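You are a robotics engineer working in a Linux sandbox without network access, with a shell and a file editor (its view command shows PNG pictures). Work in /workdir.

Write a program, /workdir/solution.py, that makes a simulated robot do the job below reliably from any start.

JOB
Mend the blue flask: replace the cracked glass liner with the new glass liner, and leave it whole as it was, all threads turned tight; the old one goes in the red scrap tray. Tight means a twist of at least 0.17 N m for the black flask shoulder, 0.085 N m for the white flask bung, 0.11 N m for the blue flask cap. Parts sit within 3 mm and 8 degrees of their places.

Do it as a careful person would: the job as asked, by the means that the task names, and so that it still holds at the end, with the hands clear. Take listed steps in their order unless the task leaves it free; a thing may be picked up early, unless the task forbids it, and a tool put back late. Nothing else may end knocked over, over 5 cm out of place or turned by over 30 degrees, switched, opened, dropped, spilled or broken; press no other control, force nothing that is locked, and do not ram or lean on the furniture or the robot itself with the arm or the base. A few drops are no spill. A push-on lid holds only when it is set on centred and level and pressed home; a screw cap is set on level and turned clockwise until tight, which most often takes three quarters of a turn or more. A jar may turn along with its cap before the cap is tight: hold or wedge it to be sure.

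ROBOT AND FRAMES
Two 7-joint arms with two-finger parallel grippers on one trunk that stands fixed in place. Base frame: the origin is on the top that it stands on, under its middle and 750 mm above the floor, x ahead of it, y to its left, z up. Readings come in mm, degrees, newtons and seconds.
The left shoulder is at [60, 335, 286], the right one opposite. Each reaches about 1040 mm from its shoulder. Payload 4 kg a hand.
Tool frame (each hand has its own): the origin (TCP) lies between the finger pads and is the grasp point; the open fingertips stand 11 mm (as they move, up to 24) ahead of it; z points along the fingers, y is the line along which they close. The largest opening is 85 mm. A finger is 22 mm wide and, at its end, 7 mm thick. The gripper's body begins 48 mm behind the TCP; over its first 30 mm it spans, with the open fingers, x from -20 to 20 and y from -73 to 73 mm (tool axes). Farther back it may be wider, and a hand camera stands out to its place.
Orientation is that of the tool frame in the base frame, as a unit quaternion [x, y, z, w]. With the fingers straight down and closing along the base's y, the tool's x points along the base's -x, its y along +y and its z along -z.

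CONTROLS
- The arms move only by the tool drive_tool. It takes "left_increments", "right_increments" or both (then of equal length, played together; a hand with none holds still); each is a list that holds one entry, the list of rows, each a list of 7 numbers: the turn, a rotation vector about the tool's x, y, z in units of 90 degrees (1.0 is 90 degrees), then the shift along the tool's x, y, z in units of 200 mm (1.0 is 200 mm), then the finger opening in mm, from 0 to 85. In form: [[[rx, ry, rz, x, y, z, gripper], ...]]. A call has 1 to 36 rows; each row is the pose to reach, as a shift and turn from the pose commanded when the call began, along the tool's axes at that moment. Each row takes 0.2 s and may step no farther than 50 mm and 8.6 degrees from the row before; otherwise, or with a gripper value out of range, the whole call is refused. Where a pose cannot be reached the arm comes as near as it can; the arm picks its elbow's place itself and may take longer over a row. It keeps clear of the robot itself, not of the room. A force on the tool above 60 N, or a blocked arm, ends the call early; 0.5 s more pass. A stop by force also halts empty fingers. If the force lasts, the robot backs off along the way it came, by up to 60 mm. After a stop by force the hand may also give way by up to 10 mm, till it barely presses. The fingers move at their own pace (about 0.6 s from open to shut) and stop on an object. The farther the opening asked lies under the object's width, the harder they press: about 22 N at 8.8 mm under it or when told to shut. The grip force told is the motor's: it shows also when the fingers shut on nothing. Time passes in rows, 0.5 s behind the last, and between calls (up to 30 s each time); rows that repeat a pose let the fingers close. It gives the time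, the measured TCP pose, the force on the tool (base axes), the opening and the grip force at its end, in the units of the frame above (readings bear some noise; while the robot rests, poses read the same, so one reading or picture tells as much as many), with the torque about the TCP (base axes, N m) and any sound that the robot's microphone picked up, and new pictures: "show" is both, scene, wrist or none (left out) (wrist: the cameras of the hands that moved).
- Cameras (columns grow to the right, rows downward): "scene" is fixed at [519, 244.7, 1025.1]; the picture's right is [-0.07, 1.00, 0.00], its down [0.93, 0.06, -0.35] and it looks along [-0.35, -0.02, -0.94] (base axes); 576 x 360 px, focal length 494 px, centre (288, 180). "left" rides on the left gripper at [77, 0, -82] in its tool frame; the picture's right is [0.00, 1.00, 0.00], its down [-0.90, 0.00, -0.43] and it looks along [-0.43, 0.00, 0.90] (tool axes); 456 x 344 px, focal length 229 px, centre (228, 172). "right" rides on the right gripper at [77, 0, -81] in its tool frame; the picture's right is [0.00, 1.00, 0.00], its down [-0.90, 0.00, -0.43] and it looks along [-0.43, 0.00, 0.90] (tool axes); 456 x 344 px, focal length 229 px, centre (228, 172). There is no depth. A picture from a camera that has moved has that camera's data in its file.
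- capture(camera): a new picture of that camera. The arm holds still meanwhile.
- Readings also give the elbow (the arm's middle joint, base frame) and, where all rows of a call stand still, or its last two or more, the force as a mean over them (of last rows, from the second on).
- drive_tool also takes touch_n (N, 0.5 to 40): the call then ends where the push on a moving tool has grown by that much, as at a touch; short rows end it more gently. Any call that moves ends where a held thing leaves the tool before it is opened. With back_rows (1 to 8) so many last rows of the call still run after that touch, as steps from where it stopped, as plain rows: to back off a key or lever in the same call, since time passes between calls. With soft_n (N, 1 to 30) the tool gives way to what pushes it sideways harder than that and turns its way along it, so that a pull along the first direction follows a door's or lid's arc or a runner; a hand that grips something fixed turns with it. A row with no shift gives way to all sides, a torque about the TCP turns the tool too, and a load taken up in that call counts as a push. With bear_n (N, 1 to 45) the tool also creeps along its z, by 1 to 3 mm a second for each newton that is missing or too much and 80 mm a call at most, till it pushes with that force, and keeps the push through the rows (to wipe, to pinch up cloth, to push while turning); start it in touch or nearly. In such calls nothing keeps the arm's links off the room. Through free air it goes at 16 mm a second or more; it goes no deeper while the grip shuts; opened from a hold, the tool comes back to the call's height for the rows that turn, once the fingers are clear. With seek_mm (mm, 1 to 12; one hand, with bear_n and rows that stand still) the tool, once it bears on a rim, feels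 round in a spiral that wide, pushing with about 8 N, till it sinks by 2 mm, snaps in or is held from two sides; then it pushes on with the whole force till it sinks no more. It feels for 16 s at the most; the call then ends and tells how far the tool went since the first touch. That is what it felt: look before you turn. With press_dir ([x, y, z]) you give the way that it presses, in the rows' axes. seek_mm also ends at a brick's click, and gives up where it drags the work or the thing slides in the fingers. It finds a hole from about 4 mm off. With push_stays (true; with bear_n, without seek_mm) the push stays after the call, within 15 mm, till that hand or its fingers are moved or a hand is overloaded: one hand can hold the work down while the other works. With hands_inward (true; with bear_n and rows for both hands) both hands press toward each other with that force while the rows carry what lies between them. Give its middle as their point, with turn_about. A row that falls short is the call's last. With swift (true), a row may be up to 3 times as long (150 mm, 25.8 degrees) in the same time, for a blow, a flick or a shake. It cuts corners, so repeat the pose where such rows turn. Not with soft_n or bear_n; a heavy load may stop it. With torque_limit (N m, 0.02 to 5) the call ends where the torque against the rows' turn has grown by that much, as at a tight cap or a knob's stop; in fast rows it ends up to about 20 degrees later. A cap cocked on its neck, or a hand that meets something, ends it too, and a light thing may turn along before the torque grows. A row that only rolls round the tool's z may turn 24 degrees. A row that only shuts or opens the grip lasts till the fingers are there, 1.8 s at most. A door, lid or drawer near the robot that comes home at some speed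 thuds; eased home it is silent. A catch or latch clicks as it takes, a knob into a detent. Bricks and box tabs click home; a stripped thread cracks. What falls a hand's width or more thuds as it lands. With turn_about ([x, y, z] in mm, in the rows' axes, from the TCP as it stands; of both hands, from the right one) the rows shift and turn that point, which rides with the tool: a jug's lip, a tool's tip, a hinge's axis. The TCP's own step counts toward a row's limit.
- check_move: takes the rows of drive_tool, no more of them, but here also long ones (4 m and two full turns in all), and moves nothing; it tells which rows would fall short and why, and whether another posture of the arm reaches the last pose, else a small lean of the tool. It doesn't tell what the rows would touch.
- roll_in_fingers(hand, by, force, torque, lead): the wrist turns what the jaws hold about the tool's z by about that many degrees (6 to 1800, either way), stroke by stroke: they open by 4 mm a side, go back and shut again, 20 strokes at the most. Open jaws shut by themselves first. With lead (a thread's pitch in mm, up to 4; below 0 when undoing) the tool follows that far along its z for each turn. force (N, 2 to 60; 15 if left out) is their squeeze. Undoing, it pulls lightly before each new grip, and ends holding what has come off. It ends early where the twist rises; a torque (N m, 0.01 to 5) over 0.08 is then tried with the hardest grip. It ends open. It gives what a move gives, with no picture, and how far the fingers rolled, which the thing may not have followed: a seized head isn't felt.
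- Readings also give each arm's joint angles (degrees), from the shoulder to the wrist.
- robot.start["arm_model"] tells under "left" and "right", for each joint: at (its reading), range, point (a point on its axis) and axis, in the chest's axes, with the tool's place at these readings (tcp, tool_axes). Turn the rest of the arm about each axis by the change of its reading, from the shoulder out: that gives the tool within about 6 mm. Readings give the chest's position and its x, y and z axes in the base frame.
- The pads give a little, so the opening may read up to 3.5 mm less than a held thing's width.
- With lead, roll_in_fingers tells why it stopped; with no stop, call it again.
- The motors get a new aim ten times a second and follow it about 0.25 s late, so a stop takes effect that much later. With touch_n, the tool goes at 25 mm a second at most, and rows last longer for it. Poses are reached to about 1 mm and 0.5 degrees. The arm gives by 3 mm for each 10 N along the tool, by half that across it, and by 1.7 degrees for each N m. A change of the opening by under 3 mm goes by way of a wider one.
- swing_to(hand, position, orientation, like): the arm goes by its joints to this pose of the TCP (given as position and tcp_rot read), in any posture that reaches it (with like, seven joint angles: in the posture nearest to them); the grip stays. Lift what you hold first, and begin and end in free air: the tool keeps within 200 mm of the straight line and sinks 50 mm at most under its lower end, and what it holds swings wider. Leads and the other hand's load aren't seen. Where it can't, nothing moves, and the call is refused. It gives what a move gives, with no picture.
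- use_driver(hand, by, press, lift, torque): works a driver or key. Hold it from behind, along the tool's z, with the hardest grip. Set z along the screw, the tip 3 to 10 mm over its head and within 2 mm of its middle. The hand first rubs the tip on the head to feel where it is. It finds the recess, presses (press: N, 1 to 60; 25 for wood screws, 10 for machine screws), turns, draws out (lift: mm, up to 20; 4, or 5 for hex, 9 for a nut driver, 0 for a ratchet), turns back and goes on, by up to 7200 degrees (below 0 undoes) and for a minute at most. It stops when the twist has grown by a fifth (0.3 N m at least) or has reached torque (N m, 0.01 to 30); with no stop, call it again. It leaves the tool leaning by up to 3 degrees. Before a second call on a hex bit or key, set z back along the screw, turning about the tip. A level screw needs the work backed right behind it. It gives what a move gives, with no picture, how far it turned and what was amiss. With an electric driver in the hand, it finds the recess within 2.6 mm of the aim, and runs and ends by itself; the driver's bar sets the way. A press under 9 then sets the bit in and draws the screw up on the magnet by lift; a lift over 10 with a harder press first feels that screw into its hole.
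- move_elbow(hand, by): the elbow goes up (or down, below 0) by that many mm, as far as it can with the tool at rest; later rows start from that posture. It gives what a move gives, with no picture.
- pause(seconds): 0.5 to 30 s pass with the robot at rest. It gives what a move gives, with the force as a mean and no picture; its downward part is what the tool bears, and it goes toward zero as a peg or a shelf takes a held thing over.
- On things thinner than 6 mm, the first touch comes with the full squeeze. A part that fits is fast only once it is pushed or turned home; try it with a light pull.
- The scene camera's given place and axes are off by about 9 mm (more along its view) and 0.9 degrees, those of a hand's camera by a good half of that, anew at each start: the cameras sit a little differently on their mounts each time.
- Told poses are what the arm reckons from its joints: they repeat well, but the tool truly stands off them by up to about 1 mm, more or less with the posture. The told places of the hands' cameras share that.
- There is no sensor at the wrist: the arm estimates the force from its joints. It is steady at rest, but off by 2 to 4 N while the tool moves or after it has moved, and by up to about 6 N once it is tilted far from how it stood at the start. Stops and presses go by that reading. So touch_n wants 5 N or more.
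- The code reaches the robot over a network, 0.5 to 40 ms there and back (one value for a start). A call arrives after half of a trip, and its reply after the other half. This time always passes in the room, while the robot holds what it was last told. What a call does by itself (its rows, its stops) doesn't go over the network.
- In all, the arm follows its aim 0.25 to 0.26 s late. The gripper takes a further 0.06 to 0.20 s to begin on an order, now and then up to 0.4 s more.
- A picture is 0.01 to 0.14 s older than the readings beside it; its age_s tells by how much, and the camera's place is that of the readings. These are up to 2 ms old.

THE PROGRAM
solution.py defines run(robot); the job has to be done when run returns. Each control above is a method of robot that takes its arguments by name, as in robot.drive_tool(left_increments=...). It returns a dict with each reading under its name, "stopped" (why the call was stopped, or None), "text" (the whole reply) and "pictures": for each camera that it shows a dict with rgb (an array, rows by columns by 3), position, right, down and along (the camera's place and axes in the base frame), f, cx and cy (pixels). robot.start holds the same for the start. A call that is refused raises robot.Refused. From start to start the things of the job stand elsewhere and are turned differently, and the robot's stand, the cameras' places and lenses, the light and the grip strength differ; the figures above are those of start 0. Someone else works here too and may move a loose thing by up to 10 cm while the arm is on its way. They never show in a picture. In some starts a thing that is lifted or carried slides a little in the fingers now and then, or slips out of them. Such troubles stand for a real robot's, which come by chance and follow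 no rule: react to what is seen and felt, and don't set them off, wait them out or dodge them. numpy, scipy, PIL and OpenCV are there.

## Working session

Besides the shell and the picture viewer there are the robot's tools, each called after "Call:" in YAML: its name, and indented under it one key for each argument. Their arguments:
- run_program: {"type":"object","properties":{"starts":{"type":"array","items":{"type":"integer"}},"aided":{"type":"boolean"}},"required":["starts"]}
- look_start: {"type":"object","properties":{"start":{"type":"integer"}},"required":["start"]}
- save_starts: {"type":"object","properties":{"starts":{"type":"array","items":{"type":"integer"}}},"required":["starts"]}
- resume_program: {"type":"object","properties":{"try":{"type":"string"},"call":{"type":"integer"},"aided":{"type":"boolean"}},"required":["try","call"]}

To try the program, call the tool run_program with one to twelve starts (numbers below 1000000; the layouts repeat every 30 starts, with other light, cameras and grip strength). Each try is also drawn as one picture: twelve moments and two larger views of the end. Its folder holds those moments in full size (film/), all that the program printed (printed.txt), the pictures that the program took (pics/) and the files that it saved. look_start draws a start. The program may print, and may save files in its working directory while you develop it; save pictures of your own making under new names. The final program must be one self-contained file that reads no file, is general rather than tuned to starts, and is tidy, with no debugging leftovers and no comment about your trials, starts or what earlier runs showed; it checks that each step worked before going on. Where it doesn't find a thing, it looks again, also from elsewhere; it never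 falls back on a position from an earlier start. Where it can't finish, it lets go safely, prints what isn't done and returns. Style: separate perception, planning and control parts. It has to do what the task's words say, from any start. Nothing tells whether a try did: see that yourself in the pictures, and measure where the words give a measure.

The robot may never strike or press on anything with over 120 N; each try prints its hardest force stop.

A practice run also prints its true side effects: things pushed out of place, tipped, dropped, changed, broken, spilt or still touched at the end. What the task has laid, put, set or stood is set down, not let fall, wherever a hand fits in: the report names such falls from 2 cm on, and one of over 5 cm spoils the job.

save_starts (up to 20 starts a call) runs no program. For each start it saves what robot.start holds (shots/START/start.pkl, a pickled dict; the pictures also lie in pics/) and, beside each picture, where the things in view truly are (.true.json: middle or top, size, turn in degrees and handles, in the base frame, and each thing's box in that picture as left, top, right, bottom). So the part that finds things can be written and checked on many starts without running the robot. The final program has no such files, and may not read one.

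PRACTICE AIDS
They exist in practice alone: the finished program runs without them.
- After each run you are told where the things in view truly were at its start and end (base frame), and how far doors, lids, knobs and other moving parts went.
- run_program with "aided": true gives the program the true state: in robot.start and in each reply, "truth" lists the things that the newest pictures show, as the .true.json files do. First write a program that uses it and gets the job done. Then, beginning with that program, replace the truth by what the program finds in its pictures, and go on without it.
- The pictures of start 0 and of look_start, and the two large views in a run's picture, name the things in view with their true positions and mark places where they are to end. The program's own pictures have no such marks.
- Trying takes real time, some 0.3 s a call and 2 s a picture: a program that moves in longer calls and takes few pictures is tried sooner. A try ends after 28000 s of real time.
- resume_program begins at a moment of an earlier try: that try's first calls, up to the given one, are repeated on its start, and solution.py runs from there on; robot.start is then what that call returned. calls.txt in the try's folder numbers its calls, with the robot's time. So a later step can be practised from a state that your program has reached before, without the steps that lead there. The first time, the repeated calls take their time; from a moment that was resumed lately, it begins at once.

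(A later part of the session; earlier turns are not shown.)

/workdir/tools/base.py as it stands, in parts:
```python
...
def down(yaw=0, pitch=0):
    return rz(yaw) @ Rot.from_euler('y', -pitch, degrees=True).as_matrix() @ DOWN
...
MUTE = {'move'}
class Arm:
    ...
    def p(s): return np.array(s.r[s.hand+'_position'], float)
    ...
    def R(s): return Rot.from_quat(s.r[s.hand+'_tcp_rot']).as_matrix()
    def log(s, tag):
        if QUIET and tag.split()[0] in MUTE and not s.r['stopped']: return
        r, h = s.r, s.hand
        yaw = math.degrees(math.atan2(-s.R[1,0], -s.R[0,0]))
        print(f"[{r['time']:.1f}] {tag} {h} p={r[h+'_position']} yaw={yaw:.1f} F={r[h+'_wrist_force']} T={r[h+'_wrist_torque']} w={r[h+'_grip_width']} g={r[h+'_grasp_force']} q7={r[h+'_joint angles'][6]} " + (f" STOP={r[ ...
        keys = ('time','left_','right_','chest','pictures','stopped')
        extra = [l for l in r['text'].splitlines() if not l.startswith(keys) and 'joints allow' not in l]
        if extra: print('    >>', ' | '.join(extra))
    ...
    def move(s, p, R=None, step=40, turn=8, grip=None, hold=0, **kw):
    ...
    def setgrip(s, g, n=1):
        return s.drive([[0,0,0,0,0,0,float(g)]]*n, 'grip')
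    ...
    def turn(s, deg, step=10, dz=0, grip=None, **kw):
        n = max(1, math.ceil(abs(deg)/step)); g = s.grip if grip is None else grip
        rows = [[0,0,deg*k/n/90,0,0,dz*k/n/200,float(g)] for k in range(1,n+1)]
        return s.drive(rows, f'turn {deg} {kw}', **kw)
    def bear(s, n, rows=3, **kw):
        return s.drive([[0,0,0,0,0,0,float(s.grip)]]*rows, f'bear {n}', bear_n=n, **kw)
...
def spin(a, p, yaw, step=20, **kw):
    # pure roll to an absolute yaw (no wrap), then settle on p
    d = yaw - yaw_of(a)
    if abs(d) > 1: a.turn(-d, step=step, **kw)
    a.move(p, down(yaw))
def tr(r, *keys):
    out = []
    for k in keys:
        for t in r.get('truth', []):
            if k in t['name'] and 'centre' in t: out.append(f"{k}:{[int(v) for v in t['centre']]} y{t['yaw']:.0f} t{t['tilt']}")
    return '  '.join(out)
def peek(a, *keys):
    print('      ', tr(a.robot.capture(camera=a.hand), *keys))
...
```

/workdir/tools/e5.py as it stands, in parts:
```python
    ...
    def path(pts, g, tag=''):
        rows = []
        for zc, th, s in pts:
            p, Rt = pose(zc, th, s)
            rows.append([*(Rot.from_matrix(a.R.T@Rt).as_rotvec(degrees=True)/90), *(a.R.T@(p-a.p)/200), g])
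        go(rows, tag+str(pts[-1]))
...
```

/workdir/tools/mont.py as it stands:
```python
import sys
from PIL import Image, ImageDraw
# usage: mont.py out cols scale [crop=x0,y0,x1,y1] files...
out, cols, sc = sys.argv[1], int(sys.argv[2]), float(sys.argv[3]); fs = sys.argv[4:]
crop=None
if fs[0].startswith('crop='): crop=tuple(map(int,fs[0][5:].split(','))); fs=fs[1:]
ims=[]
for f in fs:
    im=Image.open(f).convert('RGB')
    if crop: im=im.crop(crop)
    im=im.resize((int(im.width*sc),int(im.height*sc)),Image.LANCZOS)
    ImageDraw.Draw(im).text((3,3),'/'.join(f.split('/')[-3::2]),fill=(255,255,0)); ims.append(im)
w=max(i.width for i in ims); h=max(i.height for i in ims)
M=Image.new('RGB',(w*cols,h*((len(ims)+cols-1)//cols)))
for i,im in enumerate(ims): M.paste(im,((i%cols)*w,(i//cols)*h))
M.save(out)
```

Call:
resume_program:
  try: "017_start22"
  call: 77
  aided: true

```text
start 22: the program ran to its end; ended at 114 s after 15 calls; force stops 0; side effects: none; picture: runs/027_start22/film.png
truly, at the start (base frame, mm): new glass liner middle [223.0, -239.0, 75.0], turned -40.0 degrees; black flask shoulder middle [175.0, -100.0, 146.0], turned -90.0 degrees; blue flask cap middle [175.0, -100.0, 171.0], turned -90.0 degrees; scrap tray top [215.0, 142.0, 4.0], turned -63.0 degrees; flask leaflet middle [481.0, -115.0, 133.0], turned -81.0 degrees; blue flask case middle [175.0, -100.0, 69.0], turned -90.0 degrees
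truly, at the end (base frame, mm): new glass liner middle [223.0, -239.0, 75.0], turned -40.0 degrees; green buffer ring middle [174.0, -100.0, 163.0], turned -75.0 degrees; orange lip seal middle [300.0, -130.0, 16.0], turned -76.0 degrees; black flask shoulder middle [289.0, 11.0, 26.0], turned -174.0 degrees; blue flask cap middle [289.0, 11.0, 51.0], turned -174.0 degrees; cracked glass liner middle [175.0, -100.0, 91.0], turned -78.0 degrees; scrap tray top [215.0, 142.0, 4.0], turned -63.0 degrees; blue flask case middle [175.0, -100.0, 69.0], turned -79.0 degrees; red scrap tray middle [215.0, 142.0, 18.0], turned -63.0 degrees; flask leaflet middle [481.0, -115.0, 133.0], turned -81.0 degrees; address label middle [205.0, 430.0, 75.0], turned -90.0 degrees; label feeder middle [246.0, 430.0, 38.0], turned -90.0 degrees; mailer leaflet middle [539.0, 470.0, 133.0], turned -90.0 degrees; brown mailer right lid wing middle [310.0, 666.0, 2.0], turned to 0.0 degrees (shut 90.0, open 0.0); brown mailer right back ear middle [212.0, 657.0, 2.0], turned to 0.0 degrees (shut 90.0, open 0.0)
truly, parts that move: brown mailer right lid wing turns from 90 (shut) to 0 (open) degrees: 0 at the start, 0 to 0 on the way, 0 at the end; brown mailer right back ear turns from 90 (shut) to 0 (open) degrees: 0 at the start, 0 to 0 on the way, 0 at the end
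trial 34.5 0
    z=178.2 w=39.6 g=11.1  
    z=187.6 w=34.7 g=0.9  green:[175, -100, 170] y-78 t2  cracked:[175, -100, 91] y-79 t0
   still z=187.6 w=34.7 g=0.7 stopped in row 1 (right hand): the held thing left the tool; 
   squeeze z=190.7 w=17.9 g=24.2  green:[174, -100, 171] y-75 t2  cracked:[176, -98, 91] y-78 t1
   up z=190.7 w=17.9 g=24.3  green:[174, -100, 171] y-75 t2  cracked:[176, -98, 92] y-78 t1
   open z=189.4 w=46.5 g=0.1  green:[174, -100, 163] y-75 t22  cracked:[175, -100, 91] y-78 t0
not restored
```

```bash
cd /workdir; cat > tools/e7.py <<'EOF'
MUTE |= {'grip', 'drive', 'pause'}
def run(robot):
    a = Arm(robot, 'right'); b = Arm(robot, 'left')
    F = np.array([175,-99.7,0.]); R = down(-30)
    b.move([340,200,450], down(0)); b.move([300,560,420], down(30))
    a.setgrip(46); a.move(F+[0,0,165], R, step=20)
    z0 = 159.5
    def go(P, z, g, tag='', n=1, hold=0, pic=False, keys=('green','liner'), **kw):
        d = a.R.T @ (np.array([P[0],P[1],z])-a.p)/200
        rows = [[0,0,0,*(d*min(k,n)/n),g] for k in range(1,n+hold+1)]
        a.r = robot.drive_tool(right_increments=[[[float(v) for v in r] for r in rows]], show='wrist' if pic else 'none', **kw); a.grip = g
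        print(f"   {tag} p={a.p} w={a.r['right_grip_width']} g={a.r['right_grasp_force']} F={a.r['right_wrist_force']} {a.r['stopped'][:60] if a.r['stopped'] else ''}", tr(a.r,*keys) if pic else '')
    def at(P, z, step=40): a.move([P[0],P[1],z], R, step=step)
    a.move(F+[0,0,z0], R); a.move(F+[0,0,z0], R); a.setgrip(34.5)
    go(F, 178, 34.5, n=2); go(F, 191, 34.5, n=1, hold=1)
    go(F, 191, 0, 'shut', hold=3); go(F, 191, 0, 'shut', hold=1, pic=True)
    go(F, 215, 0, 'up', n=2, hold=10, pic=True)
    G = [290,-65]; at(G, 215); at(G, 35); go(G, 20, 0, 'touch', n=8, touch_n=5, pic=True); zg = a.p[2]
    go(G, zg, 46, 'open', hold=2, pic=True); at(G, 215)
    at(F, 215); at(F, 167); go(F, 167, 0, 'liner', hold=3); go(F, 305, 0, 'lift', n=8, pic=True)
    T = [215,142]; at(T, 305); at(T, 165); go(T, 148, 0, 'touch', n=8, touch_n=5, pic=True)
    go(T, a.p[2], 60, 'open', hold=2); go(T, 260, 60, 'up', n=4, pic=True)
    N = [223,-239]; at(N, 260); at(N, 151); go(N, 151, 0, 'new', hold=3, pic=True); go(N, 305, 0, 'lift', n=8, pic=True)
    at(F, 305); at(F, 292); go(F, 270, 0, 'enter', n=8, touch_n=6, pic=True, keys=('case','new'))
    if a.r['stopped']: return
    go(F, 160, 0, 'down', n=24, touch_n=6, pic=True, keys=('case','new'))
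    go(F, a.p[2], 50, 'open', hold=2); go(F, 215, 50, 'up', n=2, pic=True, keys=('case','new'))
    at(G, 215); at(G, 35); go(G, 25, 50, 'at green', n=2); go(G, 25, 0, 'shut', hold=3, pic=True)
    at(G, 215); at(F, 215); at(F, 196); go(F, 191.5, 0, 'over', n=2, pic=True)
    go(F, 191.5, 37.5, 'open', hold=2, pic=True); go(F, 162, 37.5, 'down', n=8, touch_n=6, pic=True)
    go(F, a.p[2], 50, 'open', hold=2); go(F, 215, 50, 'up', n=2, pic=True)
    Y = [300,-130]; K = ('green','yellow','orange')
    at(Y, 215); at(Y, 35); go(Y, 24, 50, n=2); go(Y, 24, 0, 'yellow', hold=3, pic=True, keys=K)
    at(Y, 215); at(F, 215); at(F, 196); go(F, 160, 0, 'on', n=14, touch_n=6, pic=True, keys=K)
    go(F, a.p[2], 50, 'open', hold=2); go(F, 240, 80, 'up', n=3, pic=True, keys=K)
EOF
cat tools/base.py tools/e7.py > solution.py
```

```text
(no output)
```

Call:
resume_program:
  try: "017_start22"
  call: 77
  aided: true

```text
start 22: the program ran to its end; ended at 180 s after 58 calls; force stops 0; side effects: none; picture: runs/028_start22/film.png
truly, at the start (base frame, mm): new glass liner middle [223.0, -239.0, 75.0], turned -40.0 degrees; black flask shoulder middle [175.0, -100.0, 146.0], turned -90.0 degrees; blue flask cap middle [175.0, -100.0, 171.0], turned -90.0 degrees; scrap tray top [215.0, 142.0, 4.0], turned -63.0 degrees; flask leaflet middle [481.0, -115.0, 133.0], turned -81.0 degrees; blue flask case middle [175.0, -100.0, 69.0], turned -90.0 degrees
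truly, at the end (base frame, mm): new glass liner middle [175.0, -100.0, 91.0], turned -42.0 degrees; green buffer ring middle [174.0, -101.0, 143.0], turned -72.0 degrees; yellow centring ring middle [175.0, -99.0, 153.0], turned -76.0 degrees; orange lip seal middle [175.0, -99.0, 164.0], turned -75.0 degrees; black flask shoulder middle [291.0, 17.0, 26.0], turned -165.0 degrees; blue flask cap middle [291.0, 17.0, 51.0], turned -164.0 degrees; cracked glass liner middle [217.0, 142.0, 79.0], turned -78.0 degrees; scrap tray top [215.0, 142.0, 4.0], turned -63.0 degrees; blue flask case middle [175.0, -100.0, 69.0], turned -79.0 degrees; flask leaflet middle [481.0, -115.0, 133.0], turned -81.0 degrees; red scrap tray middle [215.0, 142.0, 18.0], turned -63.0 degrees; address label middle [205.0, 430.0, 75.0], turned -90.0 degrees; label feeder middle [246.0, 430.0, 38.0], turned -90.0 degrees; mailer leaflet middle [539.0, 470.0, 133.0], turned -90.0 degrees; brown mailer right lid wing middle [310.0, 666.0, 2.0], turned to 0.0 degrees (shut 90.0, open 0.0); brown mailer right back ear middle [212.0, 657.0, 2.0], turned to 0.0 degrees (shut 90.0, open 0.0)
truly, parts that move: brown mailer right lid wing turns from 90 (shut) to 0 (open) degrees: 0 at the start, 0 to 0 on the way, 0 at the end; brown mailer right back ear turns from 90 (shut) to 0 (open) degrees: 0 at the start, 0 to 0 on the way, 0 at the end
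, 75] y-40 t0  liner:[217, 142, 79] y-78 t0
   new p=[ 223.2 -238.9  150.2] w=33.6 g=23.7 F=[-0.5, -0.4, -1.4]  green:[291, -65, 5] y-77 t0  liner:[223, -239, 75] y-40 t0  liner:[217, 142, 79] y-78 t0
   lift p=[ 222.4 -238.6  305.4] w=33.6 g=23.3 F=[-0.2, -0.8, -2.4]  green:[291, -65, 5] y-77 t0  liner:[223, -239, 230] y-40 t0  liner:[217, 142, 79] y-78 t0
   enter p=[175.4 -99.7 269.7] w=33.6 g=23.6 F=[0.7, 0.6, -1.6]  case:[175, -100, 69] y-78 t0  new:[175, -100, 194] y-40 t0
   down p=[175.1 -99.  245.8] w=33.6 g=23.4 F=[-1.4, -1.2, -0.4] stopped in row 7 (right hand): the force on the tool changed case:[175, -99, 69] y-78 t1  new:[174, -99, 171] y-40 t1
   open p=[175.7 -99.5 245.7] w=49.9 g=0.1 F=[-1.0, -0.4, -0.2]  
   up p=[ 174.6 -100.   215.3] w=49.9 g=0.1 F=[0.1, -1.1, -1.2]  case:[175, -100, 69] y-78 t0  new:[175, -100, 91] y-41 t0
   at green p=[290.1 -64.8  25.9] w=49.9 g=0.1 F=[0.4, -1.2, -0.3]  
   shut p=[290.3 -65.   24.8] w=17.9 g=23.8 F=[-1.3, -1.0, 0.0]  green:[291, -66, 5] y-76 t0  liner:[175, -100, 91] y-41 t0  liner:[217, 142, 79] y-78 t0
   over p=[175.1 -99.5 190.9] w=17.9 g=24.0 F=[0.3, 0.1, 0.6]  green:[176, -100, 171] y-76 t0  liner:[175, -100, 91] y-41 t0  liner:[217, 142, 79] y-78 t0
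   open p=[175.  -99.3 192. ] w=37.3 g=0.1 F=[-0.6, 0.1, -0.1]  green:[176, -100, 163] y-73 t17  liner:[175, -100, 91] y-41 t0  liner:[217, 142, 79] y-78 t0
   down p=[175.  -98.9 183.5] w=37.3 g=0.0 F=[-0.7, -1.3, -1.3] stopped in row 5 (right hand): the force on the tool changed green:[176, -98, 161] y-71 t18  liner:[175, -100, 92] y-42 t1  liner:[217, 142, 79] y-78 t0
   open p=[ 175.  -100.2  183.5] w=50.4 g=0.0 F=[0.1, -1.4, -0.3]  
   up p=[174.8 -99.4 215.1] w=50.4 g=0.1 F=[-0.7, 0.3, 0.9]  green:[175, -100, 161] y-71 t17  liner:[175, -100, 91] y-42 t0  liner:[217, 142, 79] y-78 t0
    p=[ 299.7 -129.5   25.2] w=50.4 g=0.1 F=[-1.2, -1.2, 0.3]  
   yellow p=[ 299.9 -130.    24.8] w=39.1 g=23.3 F=[-2.7, 0.6, 3.5]  green:[175, -100, 161] y-71 t17  yellow:[300, -130, 5] y-77 t0  orange:[301, -130, 16] y-75 t0
   on p=[174.9 -98.9 171.8] w=39.1 g=23.6 F=[0.0, -0.1, -0.6] stopped in row 12 (right hand): the force on the tool change green:[174, -101, 143] y-72 t0  yellow:[175, -99, 153] y-76 t0  orange:[175, -99, 164] y-75 t0
   open p=[ 175.1 -100.7  171.7] w=50.4 g=0.1 F=[-0.1, 0.1, -0.9]  
   up p=[175.4 -99.6 240.8] w=80.5 g=0.0 F=[-0.4, 1.6, 0.4]  green:[174, -101, 143] y-72 t0  yellow:[175, -99, 153] y-76 t0  orange:[175, -99, 164] y-75 t0
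```

```bash
cd /workdir; head -22 runs/028_start22/printed.txt | cut -c1-240; python tools/mont.py view/m0.png 4 0.8 $(ls runs/028_start22/pics/*_right.png | head -20); cat runs/028_start22/calls.txt | tail -3
```

```text
    p=[174.9 -99.7 177.9] w=39.6 g=10.9 F=[0.3, 0.0, -2.2]  
    p=[175.  -99.7 191.7] w=35.2 g=0.7 F=[0.4, 1.1, -1.7] stopped in row 2 (right hand): the held thing left the tool; 
   shut p=[175.4 -99.2 192.5] w=18.4 g=23.8 F=[-1.1, 0.1, 3.4]  
   shut p=[175.3 -99.2 192.4] w=18.4 g=24.0 F=[-0.8, 0.1, 7.3]  green:[176, -100, 170] y-78 t0  liner:[223, -239, 75] y-40 t0  liner:[175, -99, 91] y-79 t0
   up p=[ 174.4 -101.   212.2] w=18.4 g=23.7 F=[-0.6, -0.8, -0.6]  green:[175, -101, 190] y-78 t0  liner:[223, -239, 75] y-40 t0  liner:[175, -99, 91] y-79 t0
   touch p=[290.4 -64.8  26.5] w=17.9 g=23.7 F=[0.0, -0.5, -0.4] stopped in row 7 (right hand): the force on the tool changed green:[291, -65, 5] y-77 t0  liner:[223, -239, 75] y-40 t0  liner:[175, -99, 91] y-79 t0
   open p=[290.4 -64.8  26.4] w=46.5 g=0.0 F=[-0.1, 0.1, -0.7]  green:[291, -65, 5] y-77 t0  liner:[223, -239, 75] y-40 t0  liner:[175, -99, 91] y-79 t0
   liner p=[175.6 -99.9 166.9] w=33.1 g=24.0 F=[-0.2, 0.8, -0.7]  
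   lift p=[ 174.4 -100.1  305.6] w=33.1 g=23.0 F=[-1.2, -0.4, -2.0]  green:[291, -65, 5] y-77 t0  liner:[223, -239, 75] y-40 t0  liner:[174, -100, 230] y-78 t0
   touch p=[215.6 141.7 155. ] w=33.1 g=23.7 F=[-0.3, -1.0, 0.5] stopped in row 7 (right hand): the force on the tool changed green:[291, -65, 5] y-77 t0  liner:[223, -239, 75] y-40 t0  liner:[216, 142, 79] y-78 t0
   open p=[215.  142.4 154.9] w=60.7 g=0.1 F=[-0.6, -0.9, 0.2]  
   up p=[214.5 141.3 260. ] w=60.7 g=0.1 F=[0.2, 0.2, 0.0]  green:[291, -65, 5] y-77 t0  liner:[223, -239, 75] y-40 t0  liner:[217, 142, 79] y-78 t0
   new p=[ 223.2 -238.9  150.2] w=33.6 g=23.7 F=[-0.5, -0.4, -1.4]  green:[291, -65, 5] y-77 t0  liner:[223, -239, 75] y-40 t0  liner:[217, 142, 79] y-78 t0
   lift p=[ 222.4 -238.6  305.4] w=33.6 g=23.3 F=[-0.2, -0.8, -2.4]  green:[291, -65, 5] y-77 t0  liner:[223, -239, 230] y-40 t0  liner:[217, 142, 79] y-78 t0
   enter p=[175.4 -99.7 269.7] w=33.6 g=23.6 F=[0.7, 0.6, -1.6]  case:[175, -100, 69] y-78 t0  new:[175, -100, 194] y-40 t0
   down p=[175.1 -99.  245.8] w=33.6 g=23.4 F=[-1.4, -1.2, -0.4] stopped in row 7 (right hand): the force on the tool changed case:[175, -99, 69] y-78 t1  new:[174, -99, 171] y-40 t1
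   open p=[175.7 -99.5 245.7] w=49.9 g=0.1 F=[-1.0, -0.4, -0.2]  
   up p=[ 174.6 -100.   215.3] w=49.9 g=0.1 F=[0.1, -1.1, -1.2]  case:[175, -100, 69] y-78 t0  new:[175, -100, 91] y-41 t0
   at green p=[290.1 -64.8  25.9] w=49.9 g=0.1 F=[0.4, -1.2, -0.3]  
   shut p=[290.3 -65.   24.8] w=17.9 g=23.8 F=[-1.3, -1.0, 0.0]  green:[291, -66, 5] y-76 t0  liner:[175, -100, 91] y-41 t0  liner:[217, 142, 79] y-78 t0
   over p=[175.1 -99.5 190.9] w=17.9 g=24.0 F=[0.3, 0.1, 0.6]  green:[176, -100, 171] y-76 t0  liner:[175, -100, 91] y-41 t0  liner:[217, 142, 79] y-78 t0
   open p=[175.  -99.3 192. ] w=37.3 g=0.1 F=[-0.6, 0.1, -0.1]  green:[176, -100, 163] y-73 t17  liner:[175, -100, 91] y-41 t0  liner:[217, 142, 79] y-78 t0
133 177.3 s drive_tool
134 178.7 s drive_tool
135 179.8 s drive_tool
```

View /workdir/view/m0.png

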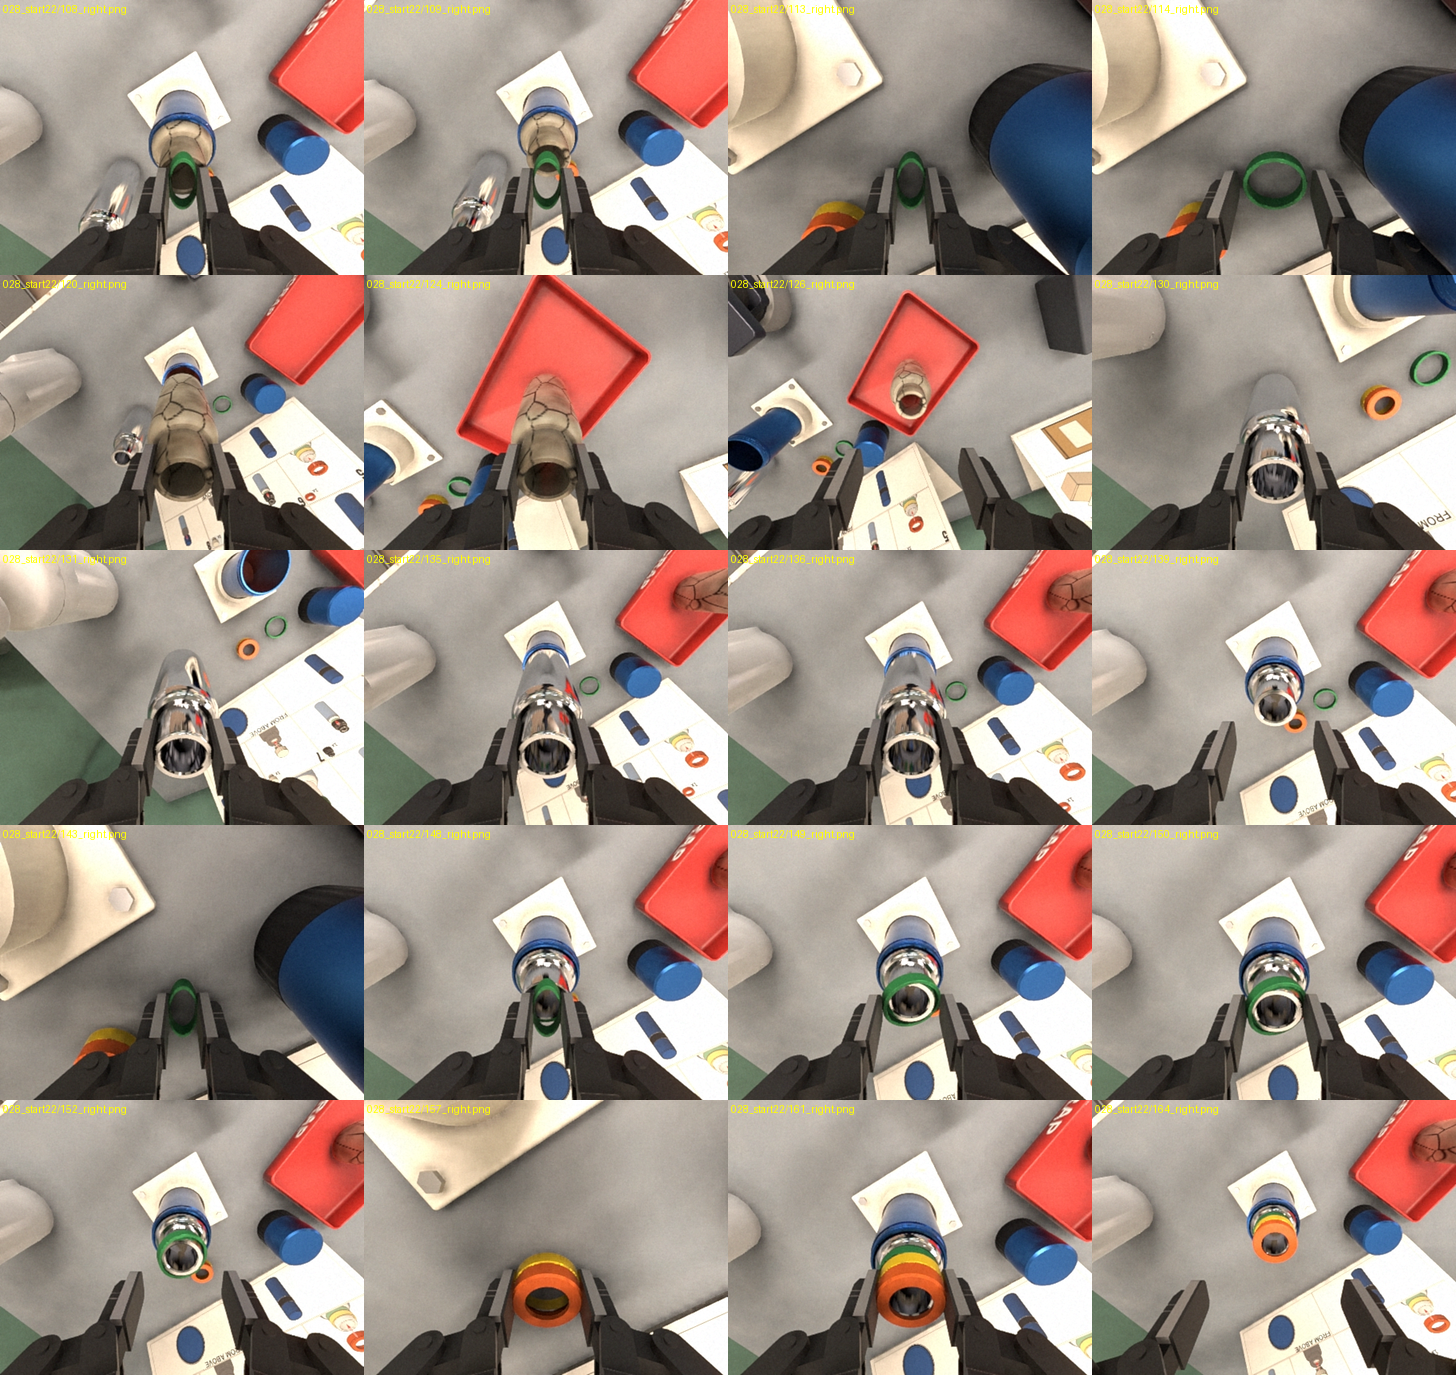

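```bash
cd /workdir; cat > tools/e8.py <<'EOF'
MUTE |= {'grip', 'pause'}
def run(robot):
    a = Arm(robot, 'right')
    F = np.array([175,-99.7,0.]); R = down(-10); K = ('cap','shoulder','case')
    def at(P, z, step=40): a.move([P[0],P[1],z], R, step=step)
    U = [291,17]
    a.setgrip(80); at(F, 240); at(U, 240); at(U, 49); at(U, 49); a.setgrip(0); at(U, 235); at(F, 235); at(F, 200); at(F, 200)
    peek(a, *K)
    a.move([F[0],F[1],165], R, step=4, touch_n=8); a.log('touch'); peek(a, *K)
    for k in range(7):
        n = 8 if k < 2 else 40
        if k == 2: a.bear(40)
        a.turn(150, step=15, bear_n=n, torque_limit=0.28); st = a.r['stopped']; peek(a, *K)
        a.setgrip(76); spin(a, [F[0],F[1],max(169, a.p[2])], -10); a.setgrip(0)
        if k >= 2: a.bear(40)
        if st and k > 3: break
    a.setgrip(80); at(F, 240); peek(a, *K)
EOF
cat tools/base.py tools/e8.py > solution.py
```

```text
(no output)
```

Call:
resume_program:
  try: "028_start22"
  call: 135
  aided: true

```text
start 22: the program crashed; ended at 249 s after 49 calls; force stops 0; side effects: none; picture: runs/029_start22/film.png
truly, at the start (base frame, mm): new glass liner middle [223.0, -239.0, 75.0], turned -40.0 degrees; black flask shoulder middle [175.0, -100.0, 146.0], turned -90.0 degrees; blue flask cap middle [175.0, -100.0, 171.0], turned -90.0 degrees; scrap tray top [215.0, 142.0, 4.0], turned -63.0 degrees; flask leaflet middle [481.0, -115.0, 133.0], turned -81.0 degrees; blue flask case middle [175.0, -100.0, 69.0], turned -90.0 degrees
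truly, at the end (base frame, mm): new glass liner middle [174.0, -99.0, 91.0], turned -57.0 degrees; orange lip seal middle [174.0, -99.0, 164.0], turned -90.0 degrees; black flask shoulder middle [174.0, -99.0, 146.0], turned 1.0 degrees; blue flask cap middle [174.0, -99.0, 171.0], turned 1.0 degrees; cracked glass liner middle [217.0, 142.0, 79.0], turned -78.0 degrees; scrap tray top [215.0, 142.0, 4.0], turned -63.0 degrees; blue flask case middle [174.0, -99.0, 69.0], turned -93.0 degrees; red scrap tray middle [215.0, 142.0, 18.0], turned -63.0 degrees; flask leaflet middle [481.0, -115.0, 133.0], turned -81.0 degrees; address label middle [205.0, 430.0, 75.0], turned -90.0 degrees; label feeder middle [246.0, 430.0, 38.0], turned -90.0 degrees; mailer leaflet middle [539.0, 470.0, 133.0], turned -90.0 degrees; brown mailer right lid wing middle [310.0, 666.0, 2.0], turned to 0.0 degrees (shut 90.0, open 0.0); brown mailer right back ear middle [212.0, 657.0, 2.0], turned to 0.0 degrees (shut 90.0, open 0.0)
truly, parts that move: brown mailer right lid wing turns from 90 (shut) to 0 (open) degrees: 0 at the start, 0 to 0 on the way, 0 at the end; brown mailer right back ear turns from 90 (shut) to 0 (open) degrees: 0 at the start, 0 to 0 on the way, 0 at the end
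0281292 {} right p=[175.5, -100.1, 169.3] yaw=-9.8 F=[0.9, -0.1, 0.3] T=[-0.15, 0.11, 0.1] w=75.9 g=0.1 q7=85.5 
[210.1] turn 150 {'bear_n': 8, 'torque_limit': 0.28} right p=[175.5, -99.0, 170.8] yaw=-160.0 F=[0.6, -1.4, 8.1] T=[-0.09, 0.07, 0.21] w=59.1 g=24.1 q7=-50.3 
       cap:[175, -99, 173] y-103 t0  shoulder:[175, -100, 149] y-104 t0  case:[175, -100, 69] y-87 t0
[213.9] turn -149.96385698563626 {} right p=[174.4, -99.5, 168.1] yaw=-10.2 F=[0.1, -0.1, -0.2] T=[-0.14, 0.18, 0.14] w=75.9 g=0.1 q7=50.9 
[217.3] bear 40 right p=[174.8, -98.6, 167.1] yaw=-10.0 F=[-1.8, -5.5, 35.6] T=[-0.2, -0.14, 0.25] w=60.0 g=24.2 q7=50.8 
[221.7] turn 150 {'bear_n': 40, 'torque_limit': 0.28} right p=[174.9, -97.6, 165.9] yaw=-160.2 F=[-1.7, -7.1, 39.6] T=[-0.04, -0.08, 0.03] w=60.0 g=23.7 q7=-57.6 
       cap:[175, -98, 172] y107 t0  shoulder:[175, -98, 147] y106 t0  case:[175, -98, 69] y-88 t0
[226.0] turn -150.18791338262434 {} right p=[175.5, -99.3, 153.1] yaw=-9.6 F=[-0.2, 1.5, 0.2] T=[-0.21, -0.05, -0.08] w=75.9 g=0.4 q7=47.2 
[229.4] bear 40 right p=[174.3, -98.5, 166.4] yaw=-10.3 F=[-0.3, -2.2, 34.4] T=[-0.33, -0.13, 0.2] w=59.1 g=23.6 q7=48.0 
[233.0] turn 150 {'bear_n': 40, 'torque_limit': 0.28} right p=[175.7, -97.5, 165.9] yaw=-114.7 F=[-0.9, -2.1, 4.8] T=[0.0, -0.05, 0.14] w=59.1 g=23.1 q7=-21.0  STOP=stopped in row 8 (right hand): the torque grew by the amount asked; the commanded pose is 
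       cap:[176, -98, 171] y7 t0  shoulder:[176, -98, 146] y6 t0  case:[176, -99, 69] y-88 t0
[236.4] turn -104.74988081153471 {} right p=[175.5, -97.3, 165.1] yaw=-9.3 F=[-0.5, 0.1, 0.4] T=[-0.09, 0.1, -0.02] w=76.4 g=0.0 q7=50.0 
[239.8] bear 40 right p=[174.7, -98.1, 164.3] yaw=-10.6 F=[-0.9, -4.0, 32.3] T=[-0.2, -0.22, 0.38] w=59.6 g=23.8 q7=48.9 
[240.7] turn 150 {'bear_n': 40, 'torque_limit': 0.28} right p=[173.7, -98.1, 164.4] yaw=-15.6 F=[0.3, -0.9, 2.3] T=[-0.01, -0.02, 0.16] w=59.6 g=23.4 q7=45.7  STOP=stopped in row 2 (right hand): the torque grew by the amount asked; the commanded pose is 
       cap:[175, -98, 171] y2 t0  shoulder:[175, -98, 146] y1 t0  case:[175, -99, 69] y-92 t0
[242.7] turn -5.628187407913467 {} right p=[173.6, -98.3, 164.5] yaw=-9.8 F=[-0.7, 0.2, -0.4] T=[-0.23, -0.18, 0.1] w=76.4 g=0.0 q7=49.8 
[246.1] bear 40 right p=[174.3, -98.9, 165.2] yaw=-10.3 F=[-0.6, -5.0, 37.0] T=[-0.53, 0.13, 0.27] w=58.9 g=23.3 q7=50.1 
[249.1] SHORT right p=[175.6, -100.3, 228.3] yaw=-9.8 F=[0.7, 1.2, -1.0] T=[-0.28, 0.03, 0.2] w=80.5 g=0.1 q7=56.8 
short
```

```bash
cd /workdir; cat > tools/lay.py <<'EOF'
import json, glob, pickle, numpy as np
for s in range(30):
    T = {}
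    for f in glob.glob(f'shots/{s}/pics/*.true.json'):
        for t in json.load(open(f))['things']: T[t['name']] = t
    d = pickle.load(open(f'shots/{s}/start.pkl','rb'))
    def xy(k):
        for n,t in T.items():
            if k in n: return np.array(t.get('centre', t.get('top'))[:2]), t['yaw']
        return None, None
    f,_ = xy('flask cap'); n,_ = xy('new glass'); t,ty = xy('scrap tray'); l,ly = xy('flask leaflet'); fe,_ = xy('feeder')
    def dd(p): return '  -  /  -  ' if p is None else 'L%4.0f/R%4.0f' % (np.hypot(p[0]-60,p[1]-335), np.hypot(p[0]-60,p[1]+335))
    print(s, 'F',f,dd(f),' N',n,dd(n),' T',t,ty,dd(t),' leaf',l,ly,' feed',fe, 'hands', np.round(d['left_position']), np.round(d['right_position']))
EOF
python tools/lay.py | sed 's/\. / /g; s/\.\]/]/g; s/  */ /g'
```

```text
0 F [175 350] L 116/R 695 N [202 464] L 192/R 812 T [153 47] 103.0 L 303/R 393 leaf None None feed None hands [465 546 348] [459 24 374]
1 F [125 50] L 292/R 390 N [ 76 -71] L 406/R 264 T [250 355] -124.0 L 191/R 716 leaf [391 -32] -97.0 feed [196 580] hands [403 487 374] [376 1 315]
2 F [ 175 -100] L 450/R 262 N [ 298 -289] L 668/R 242 T [119 154] -95.0 L 190/R 493 leaf [ 468 -111] -92.0 feed None hands [376 -2 440] [ 351 -415 444]
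3 F [ 175 -200] L 547/R 177 N [ 282 -441] L 807/R 246 T [225 83] -127.0 L 301/R 449 leaf [ 477 -283] -92.0 feed None hands [369 -74 336] [ 462 -500 364]
4 F [175 350] L 116/R 695 N [237 519] L 255/R 872 T [257 94] 79.0 L 311/R 472 leaf None None feed None hands [377 501 393] [374 42 338]
5 F [ 175 -200] L 547/R 177 N [ 279 -484] L 848/R 265 T None None - / - leaf [478 -88] -104.0 feed None hands [376 -5 445] [ 326 -499 420]
6 F [125 50] L 292/R 390 N [ 60 -207] L 542/R 128 T [239 333] -98.0 L 179/R 692 leaf [471 49] -91.0 feed [196 580] hands [436 451 381] [376 24 339]
7 F [ 175 -100] L 450/R 262 N [ 313 -210] L 601/R 282 T [233 151] -62.0 L 253/R 516 leaf [513 5] -92.0 feed None hands [460 17 362] [ 426 -460 404]
8 F [175 650] L 335/R 992 N [ 58 685] L 350/R1020 T [270 355] 115.0 L 211/R 721 leaf [-104 533] 89.0 feed [104 120] hands [ 62 677 441] [374 42 315]
9 F [175 -50] L 402/R 307 N [113 182] L 162/R 520 T [ 256 -294] 93.0 L 659/R 200 leaf None None feed None hands [456 65 387] [ 373 -270 374]
10 F [ 175 -100] L 450/R 262 N [ 280 -276] L 649/R 228 T [273 212] -93.0 L 246/R 587 leaf [ 500 -170] -90.0 feed None hands [459 22 386] [ 401 -368 353]
11 F [ 175 -100] L 450/R 262 N [ 268 -238] L 610/R 230 T [191 103] -126.0 L 266/R 457 leaf [ 463 -118] -101.0 feed None hands [375 -31 445] [ 426 -461 385]
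12 F [175 50] L 307/R 402 N [183 -84] L 437/R 280 T [216 249] -87.0 L 178/R 604 leaf [473 161] -84.0 feed [246 580] hands [450 436 383] [371 -54 422]
13 F [175 -50] L 402/R 307 N [273 -43] L 434/R 361 T [249 138] -115.0 L 273/R 509 leaf [485 18] -95.0 feed None hands [351 136 392] [ 408 -214 368]
14 F [ 175 -100] L 450/R 262 N [ 98 -224] L 560/R 117 T [174 122] -125.0 L 242/R 471 leaf [426 -77] -94.0 feed None hands [376 5 446] [ 436 -451 406]
15 F [ 175 -100] L 450/R 262 N [ 259 -111] L 488/R 300 T [145 129] -94.0 L 223/R 472 leaf [435 21] -82.0 feed None hands [376 -16 445] [ 410 -474 358]
16 F [ 175 -200] L 547/R 177 N [ 169 -334] L 678/R 109 T None None - / - leaf [ 458 -183] -107.0 feed None hands [374 -44 444] [ 424 -462 360]
17 F [175 350] L 116/R 695 N [308 428] L 265/R 802 T [227 129] 59.0 L 265/R 493 leaf None None feed [ 104 -180] hands [390 430 365] [375 29 315]
18 F [175 650] L 335/R 992 N [ 60 584] L 249/R 919 T [219 431] 96.0 L 186/R 782 leaf [-107 697] 83.0 feed None hands [ 62 676 393] [369 74 406]
19 F [ 175 -200] L 547/R 177 N [ 146 -118] L 461/R 233 T [178 60] -114.0 L 299/R 412 leaf [ 442 -258] -82.0 feed None hands [376 -17 445] [ 295 -456 436]
20 F [ 175 -300] L 645/R 120 N [ 56 -545] L 880/R 210 T [ 174 -104] -87.0 L 454/R 258 leaf [ 451 -307] -91.0 feed None hands [459 -23 406] [ 406 -530 389]
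21 F [ 175 -200] L 547/R 177 N [ 293 -365] L 738/R 235 T [166 108] -92.0 L 251/R 456 leaf [ 508 -164] -87.0 feed None hands [373 -51 445] [ 430 -466 380]
22 F [ 175 -100] L 450/R 262 N [ 223 -239] L 597/R 189 T [215 142] -63.0 L 248/R 502 leaf [ 481 -115] -81.0 feed None hands [376 -8 445] [ 405 -362 345]
23 F [ 175 -200] L 547/R 177 N [ 298 -244] L 626/R 255 T [171 117] -117.0 L 245/R 465 leaf [ 511 -174] -92.0 feed None hands [459 -27 374] [ 344 -502 437]
24 F [175 350] L 116/R 695 N [238 526] L 261/R 879 T [180 58] 65.0 L 302/R 411 leaf None None feed None hands [346 523 361] [456 55 372]
25 F [ 175 -200] L 547/R 177 N [ 205 -431] L 780/R 174 T [204 118] -75.0 L 260/R 475 leaf [ 450 -281] -110.0 feed None hands [374 -39 444] [ 328 -504 384]
26 F [175 650] L 335/R 992 N [ 94 620] L 287/R 956 T [223 370] 74.0 L 167/R 724 leaf [-59 731] 92.0 feed [104 120] hands [ 62 677 403] [372 57 391]
27 F [ 175 -100] L 450/R 262 N [ 316 -321] L 704/R 256 T [159 146] -88.0 L 213/R 491 leaf [ 517 -116] -89.0 feed None hands [460 -12 382] [ 372 -504 402]
28 F [175 0] L 354/R 354 N [ 227 -150] L 513/R 249 T [182 181] -95.0 L 196/R 530 leaf [484 -61] -99.0 feed None hands [353 129 408] [ 361 -106 374]
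29 F [175 0] L 354/R 354 N [ 232 -264] L 623/R 186 T [209 212] -87.0 L 193/R 567 leaf [475 27] -83.0 feed None hands [360 110 382] [ 408 -212 340]
```

```bash
cd /workdir; python tools/mont.py view/m1.png 3 1.0 shots/{0,4,8,9,1,12,20,5,16,22,28,3}/pics/000_scene.png
```

```text
(no output)
```

View /workdir/view/m1.png

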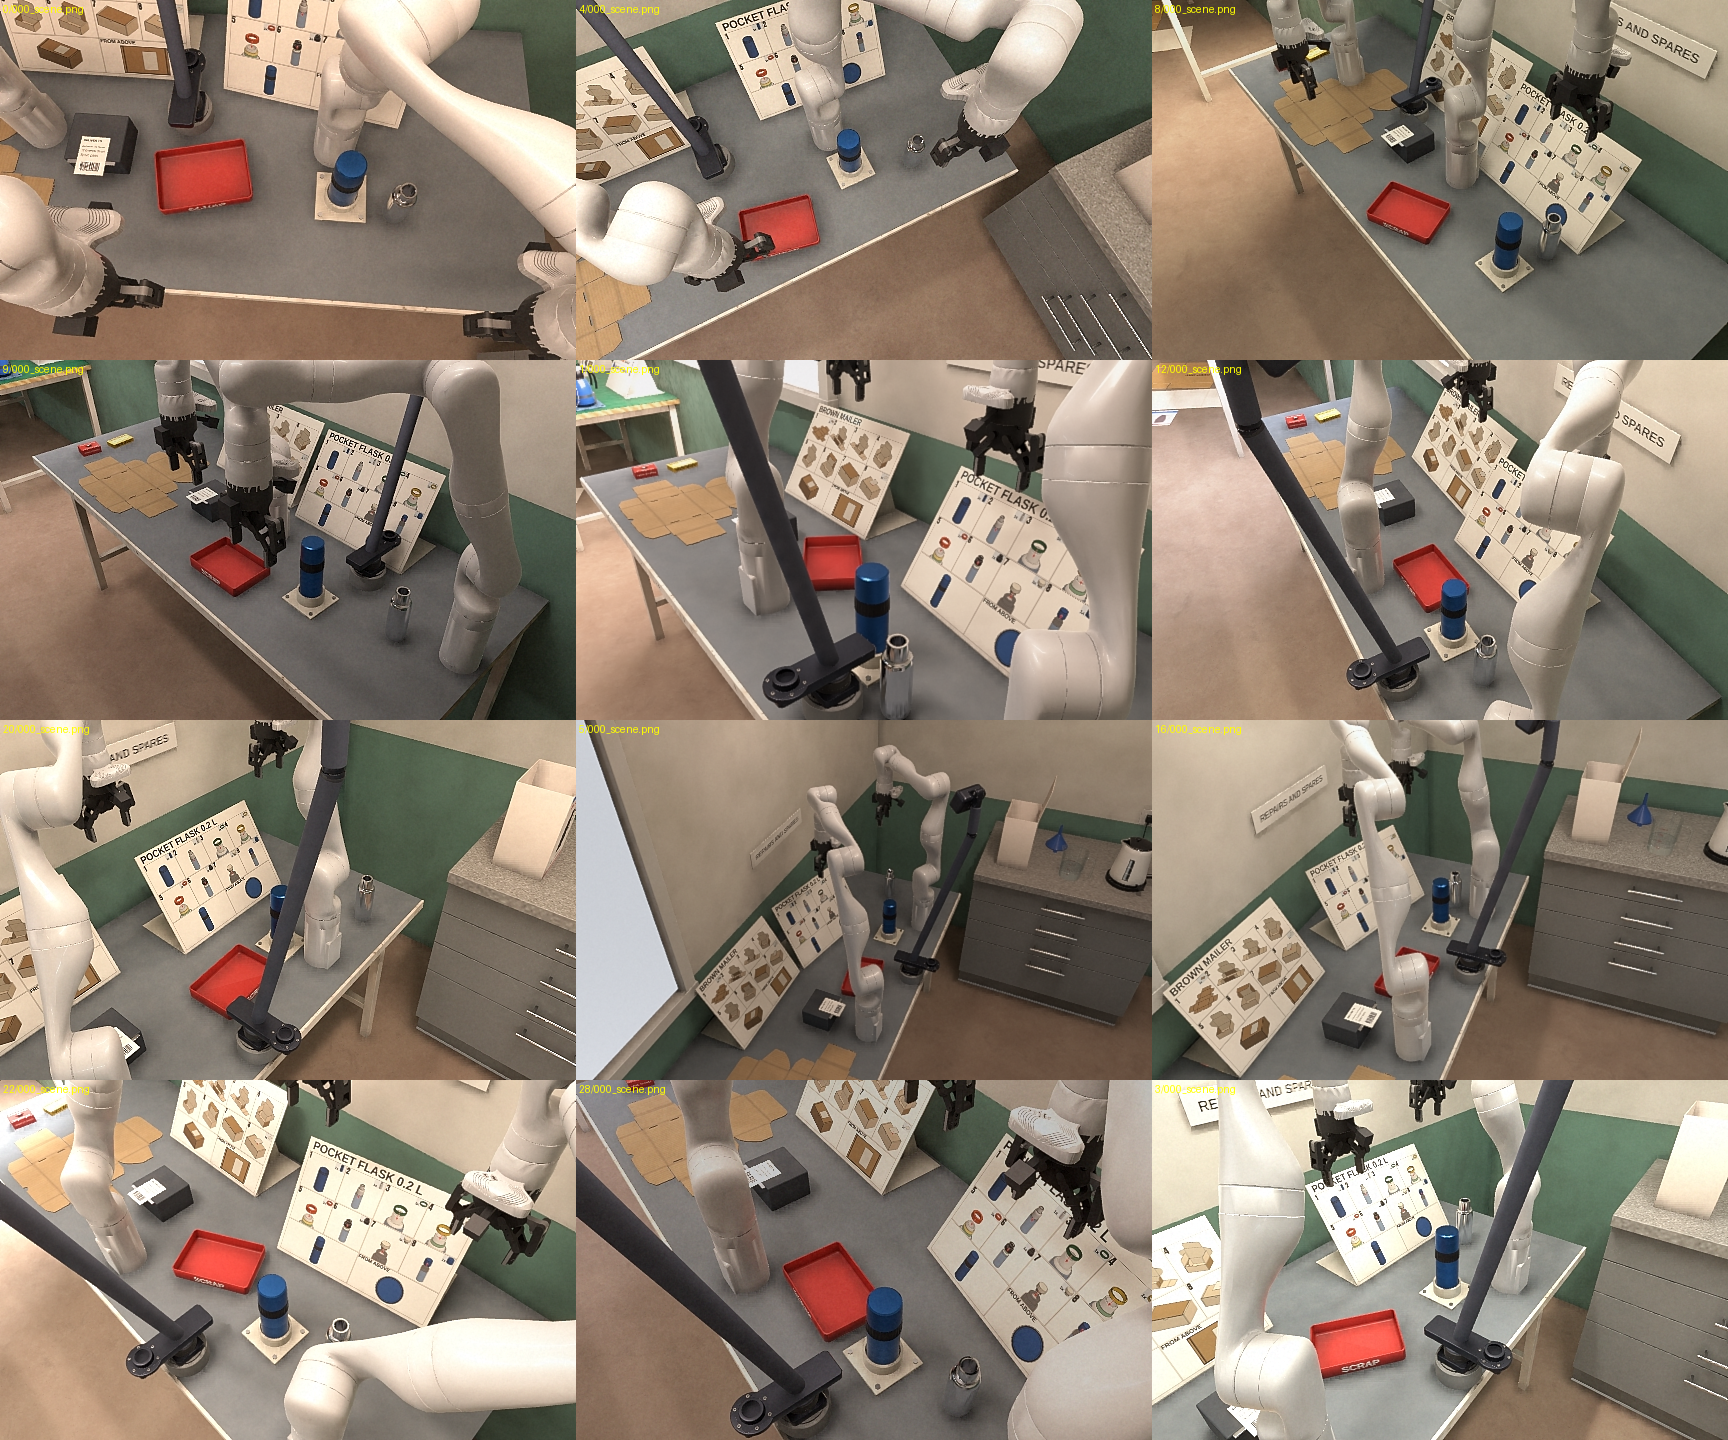

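```bash
cd /workdir; cat > tools/tri.py <<'EOF'
import pickle, numpy as np
def cam(s, n='scene'): return pickle.load(open(f'shots/{s}/start.pkl','rb'))['pictures'][n]
def ray(c,u,v):
    d = np.array(c['along'])+np.array(c['right'])*(u-c['cx'])/c['f']+np.array(c['down'])*(v-c['cy'])/c['f']
    return np.array(c['position'],float), d/np.linalg.norm(d)
def tri(obs):
    A = np.zeros((3,3)); b = np.zeros(3); rays=[]
    for s,u,v in obs:
        o,d = ray(cam(s),u,v); M = np.eye(3)-np.outer(d,d); A += M; b += M@o; rays.append((o,M))
    p = np.linalg.solve(A,b); return p.round(0), [round(float(np.linalg.norm(M@(p-o)))) for o,M in rays]
if __name__ == '__main__':
    # montage coordinates -> tile coordinates
    print('ring end', tri([(1,783-576,680-360),(12,1360-1152,668-360),(20,285,1033-720),(22,140,1358-1080),(28,715-576,1388-1080),(3,1495-1152,1355-1080)]))
    print('far end', tri([(1,866-576,645-360),(12,1425-1152,655-360),(20,232,1010-720),(22,200,1313-1080),(28,795-576,1340-1080),(3,1428-1152,1335-1080)]))
    print('pole foot', tri([(1,826-576,661-360),(12,1392-1152,660-360),(20,268,1020-720),(22,175,1330-1080),(28,762-576,1358-1080),(3,1455-1152,1342-1080)]))
    print('kink', tri([(12,1249-1152,427-360),(20,333,773-720),(16,1548-1152,765-720),(5,972-576,838-720)]))
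    print('top', tri([(5,969-576,797-720),(16,1548-1152,722-720)]))
EOF
python tools/tri.py
python - <<'EOF'
import pickle, numpy as np, cv2, sys
sys.path.insert(0,'/workdir/tools')
from scipy.spatial.transform import Rotation as Rot
tiles=[]
for s,h in ((28,'right'),(3,'left'),(0,'right'),(4,'left'),(12,'right'),(8,'left'),(20,'left'),(9,'left')):
    d=pickle.load(open(f'/workdir/shots/{s}/start.pkl','rb')); c=d['pictures']['scene']
    p=np.array(d[h+'_position']); R=Rot.from_quat(d[h+'_tcp_rot']).as_matrix()
    def pr(q):
        v=p+R@np.array(q,float)-np.array(c['position']); z=v@np.array(c['along'])
        return np.array([c['cx']+c['f']*(v@np.array(c['right']))/z, c['cy']+c['f']*(v@np.array(c['down']))/z]), z
    m,z=pr([0,0,-70]); k=z/c['f']*1.3
    M=np.array([[k,0,200-k*m[0]],[0,k,200-k*m[1]]]); im=cv2.warpAffine(np.ascontiguousarray(c['rgb'][...,::-1]),M,(400,400),flags=cv2.INTER_CUBIC)
    def P(q): return tuple(int(v) for v in M@np.r_[pr(q)[0],1])
    cv2.line(im,P([0,0,0]),P([0,0,-200]),(0,255,0),1)
    for zz in (-50,-100,-150):
        cv2.line(im,P([-100,0,zz]),P([100,0,zz]),(0,0,255),1)
        for x in (-100,-50,50,100): cv2.circle(im,P([x,0,zz]),2,(0,255,255) if x>0 else (255,0,0),-1)
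    cv2.circle(im,P([77,0,-82]),4,(255,0,255),1)
    cv2.putText(im,f'{s}{h}',(5,15),0,0.5,(0,255,255)); tiles.append(im)
cv2.imwrite('/workdir/view/m0.png',np.vstack([np.hstack(tiles[:4]),np.hstack(tiles[4:])]))
EOF
```

```text
ring end (array([-87.,   7., 129.]), [23, 8, 18, 19, 50, 14])
far end (array([64., 14., 98.]), [26, 31, 14, 12, 62, 16])
pole foot (array([-11.,   8., 119.]), [22, 18, 17, 21, 55, 13])
kink (array([-163.,   24.,  726.]), [4, 12, 12, 15])
top (array([-115., -142.,  769.]), [3, 3])
```

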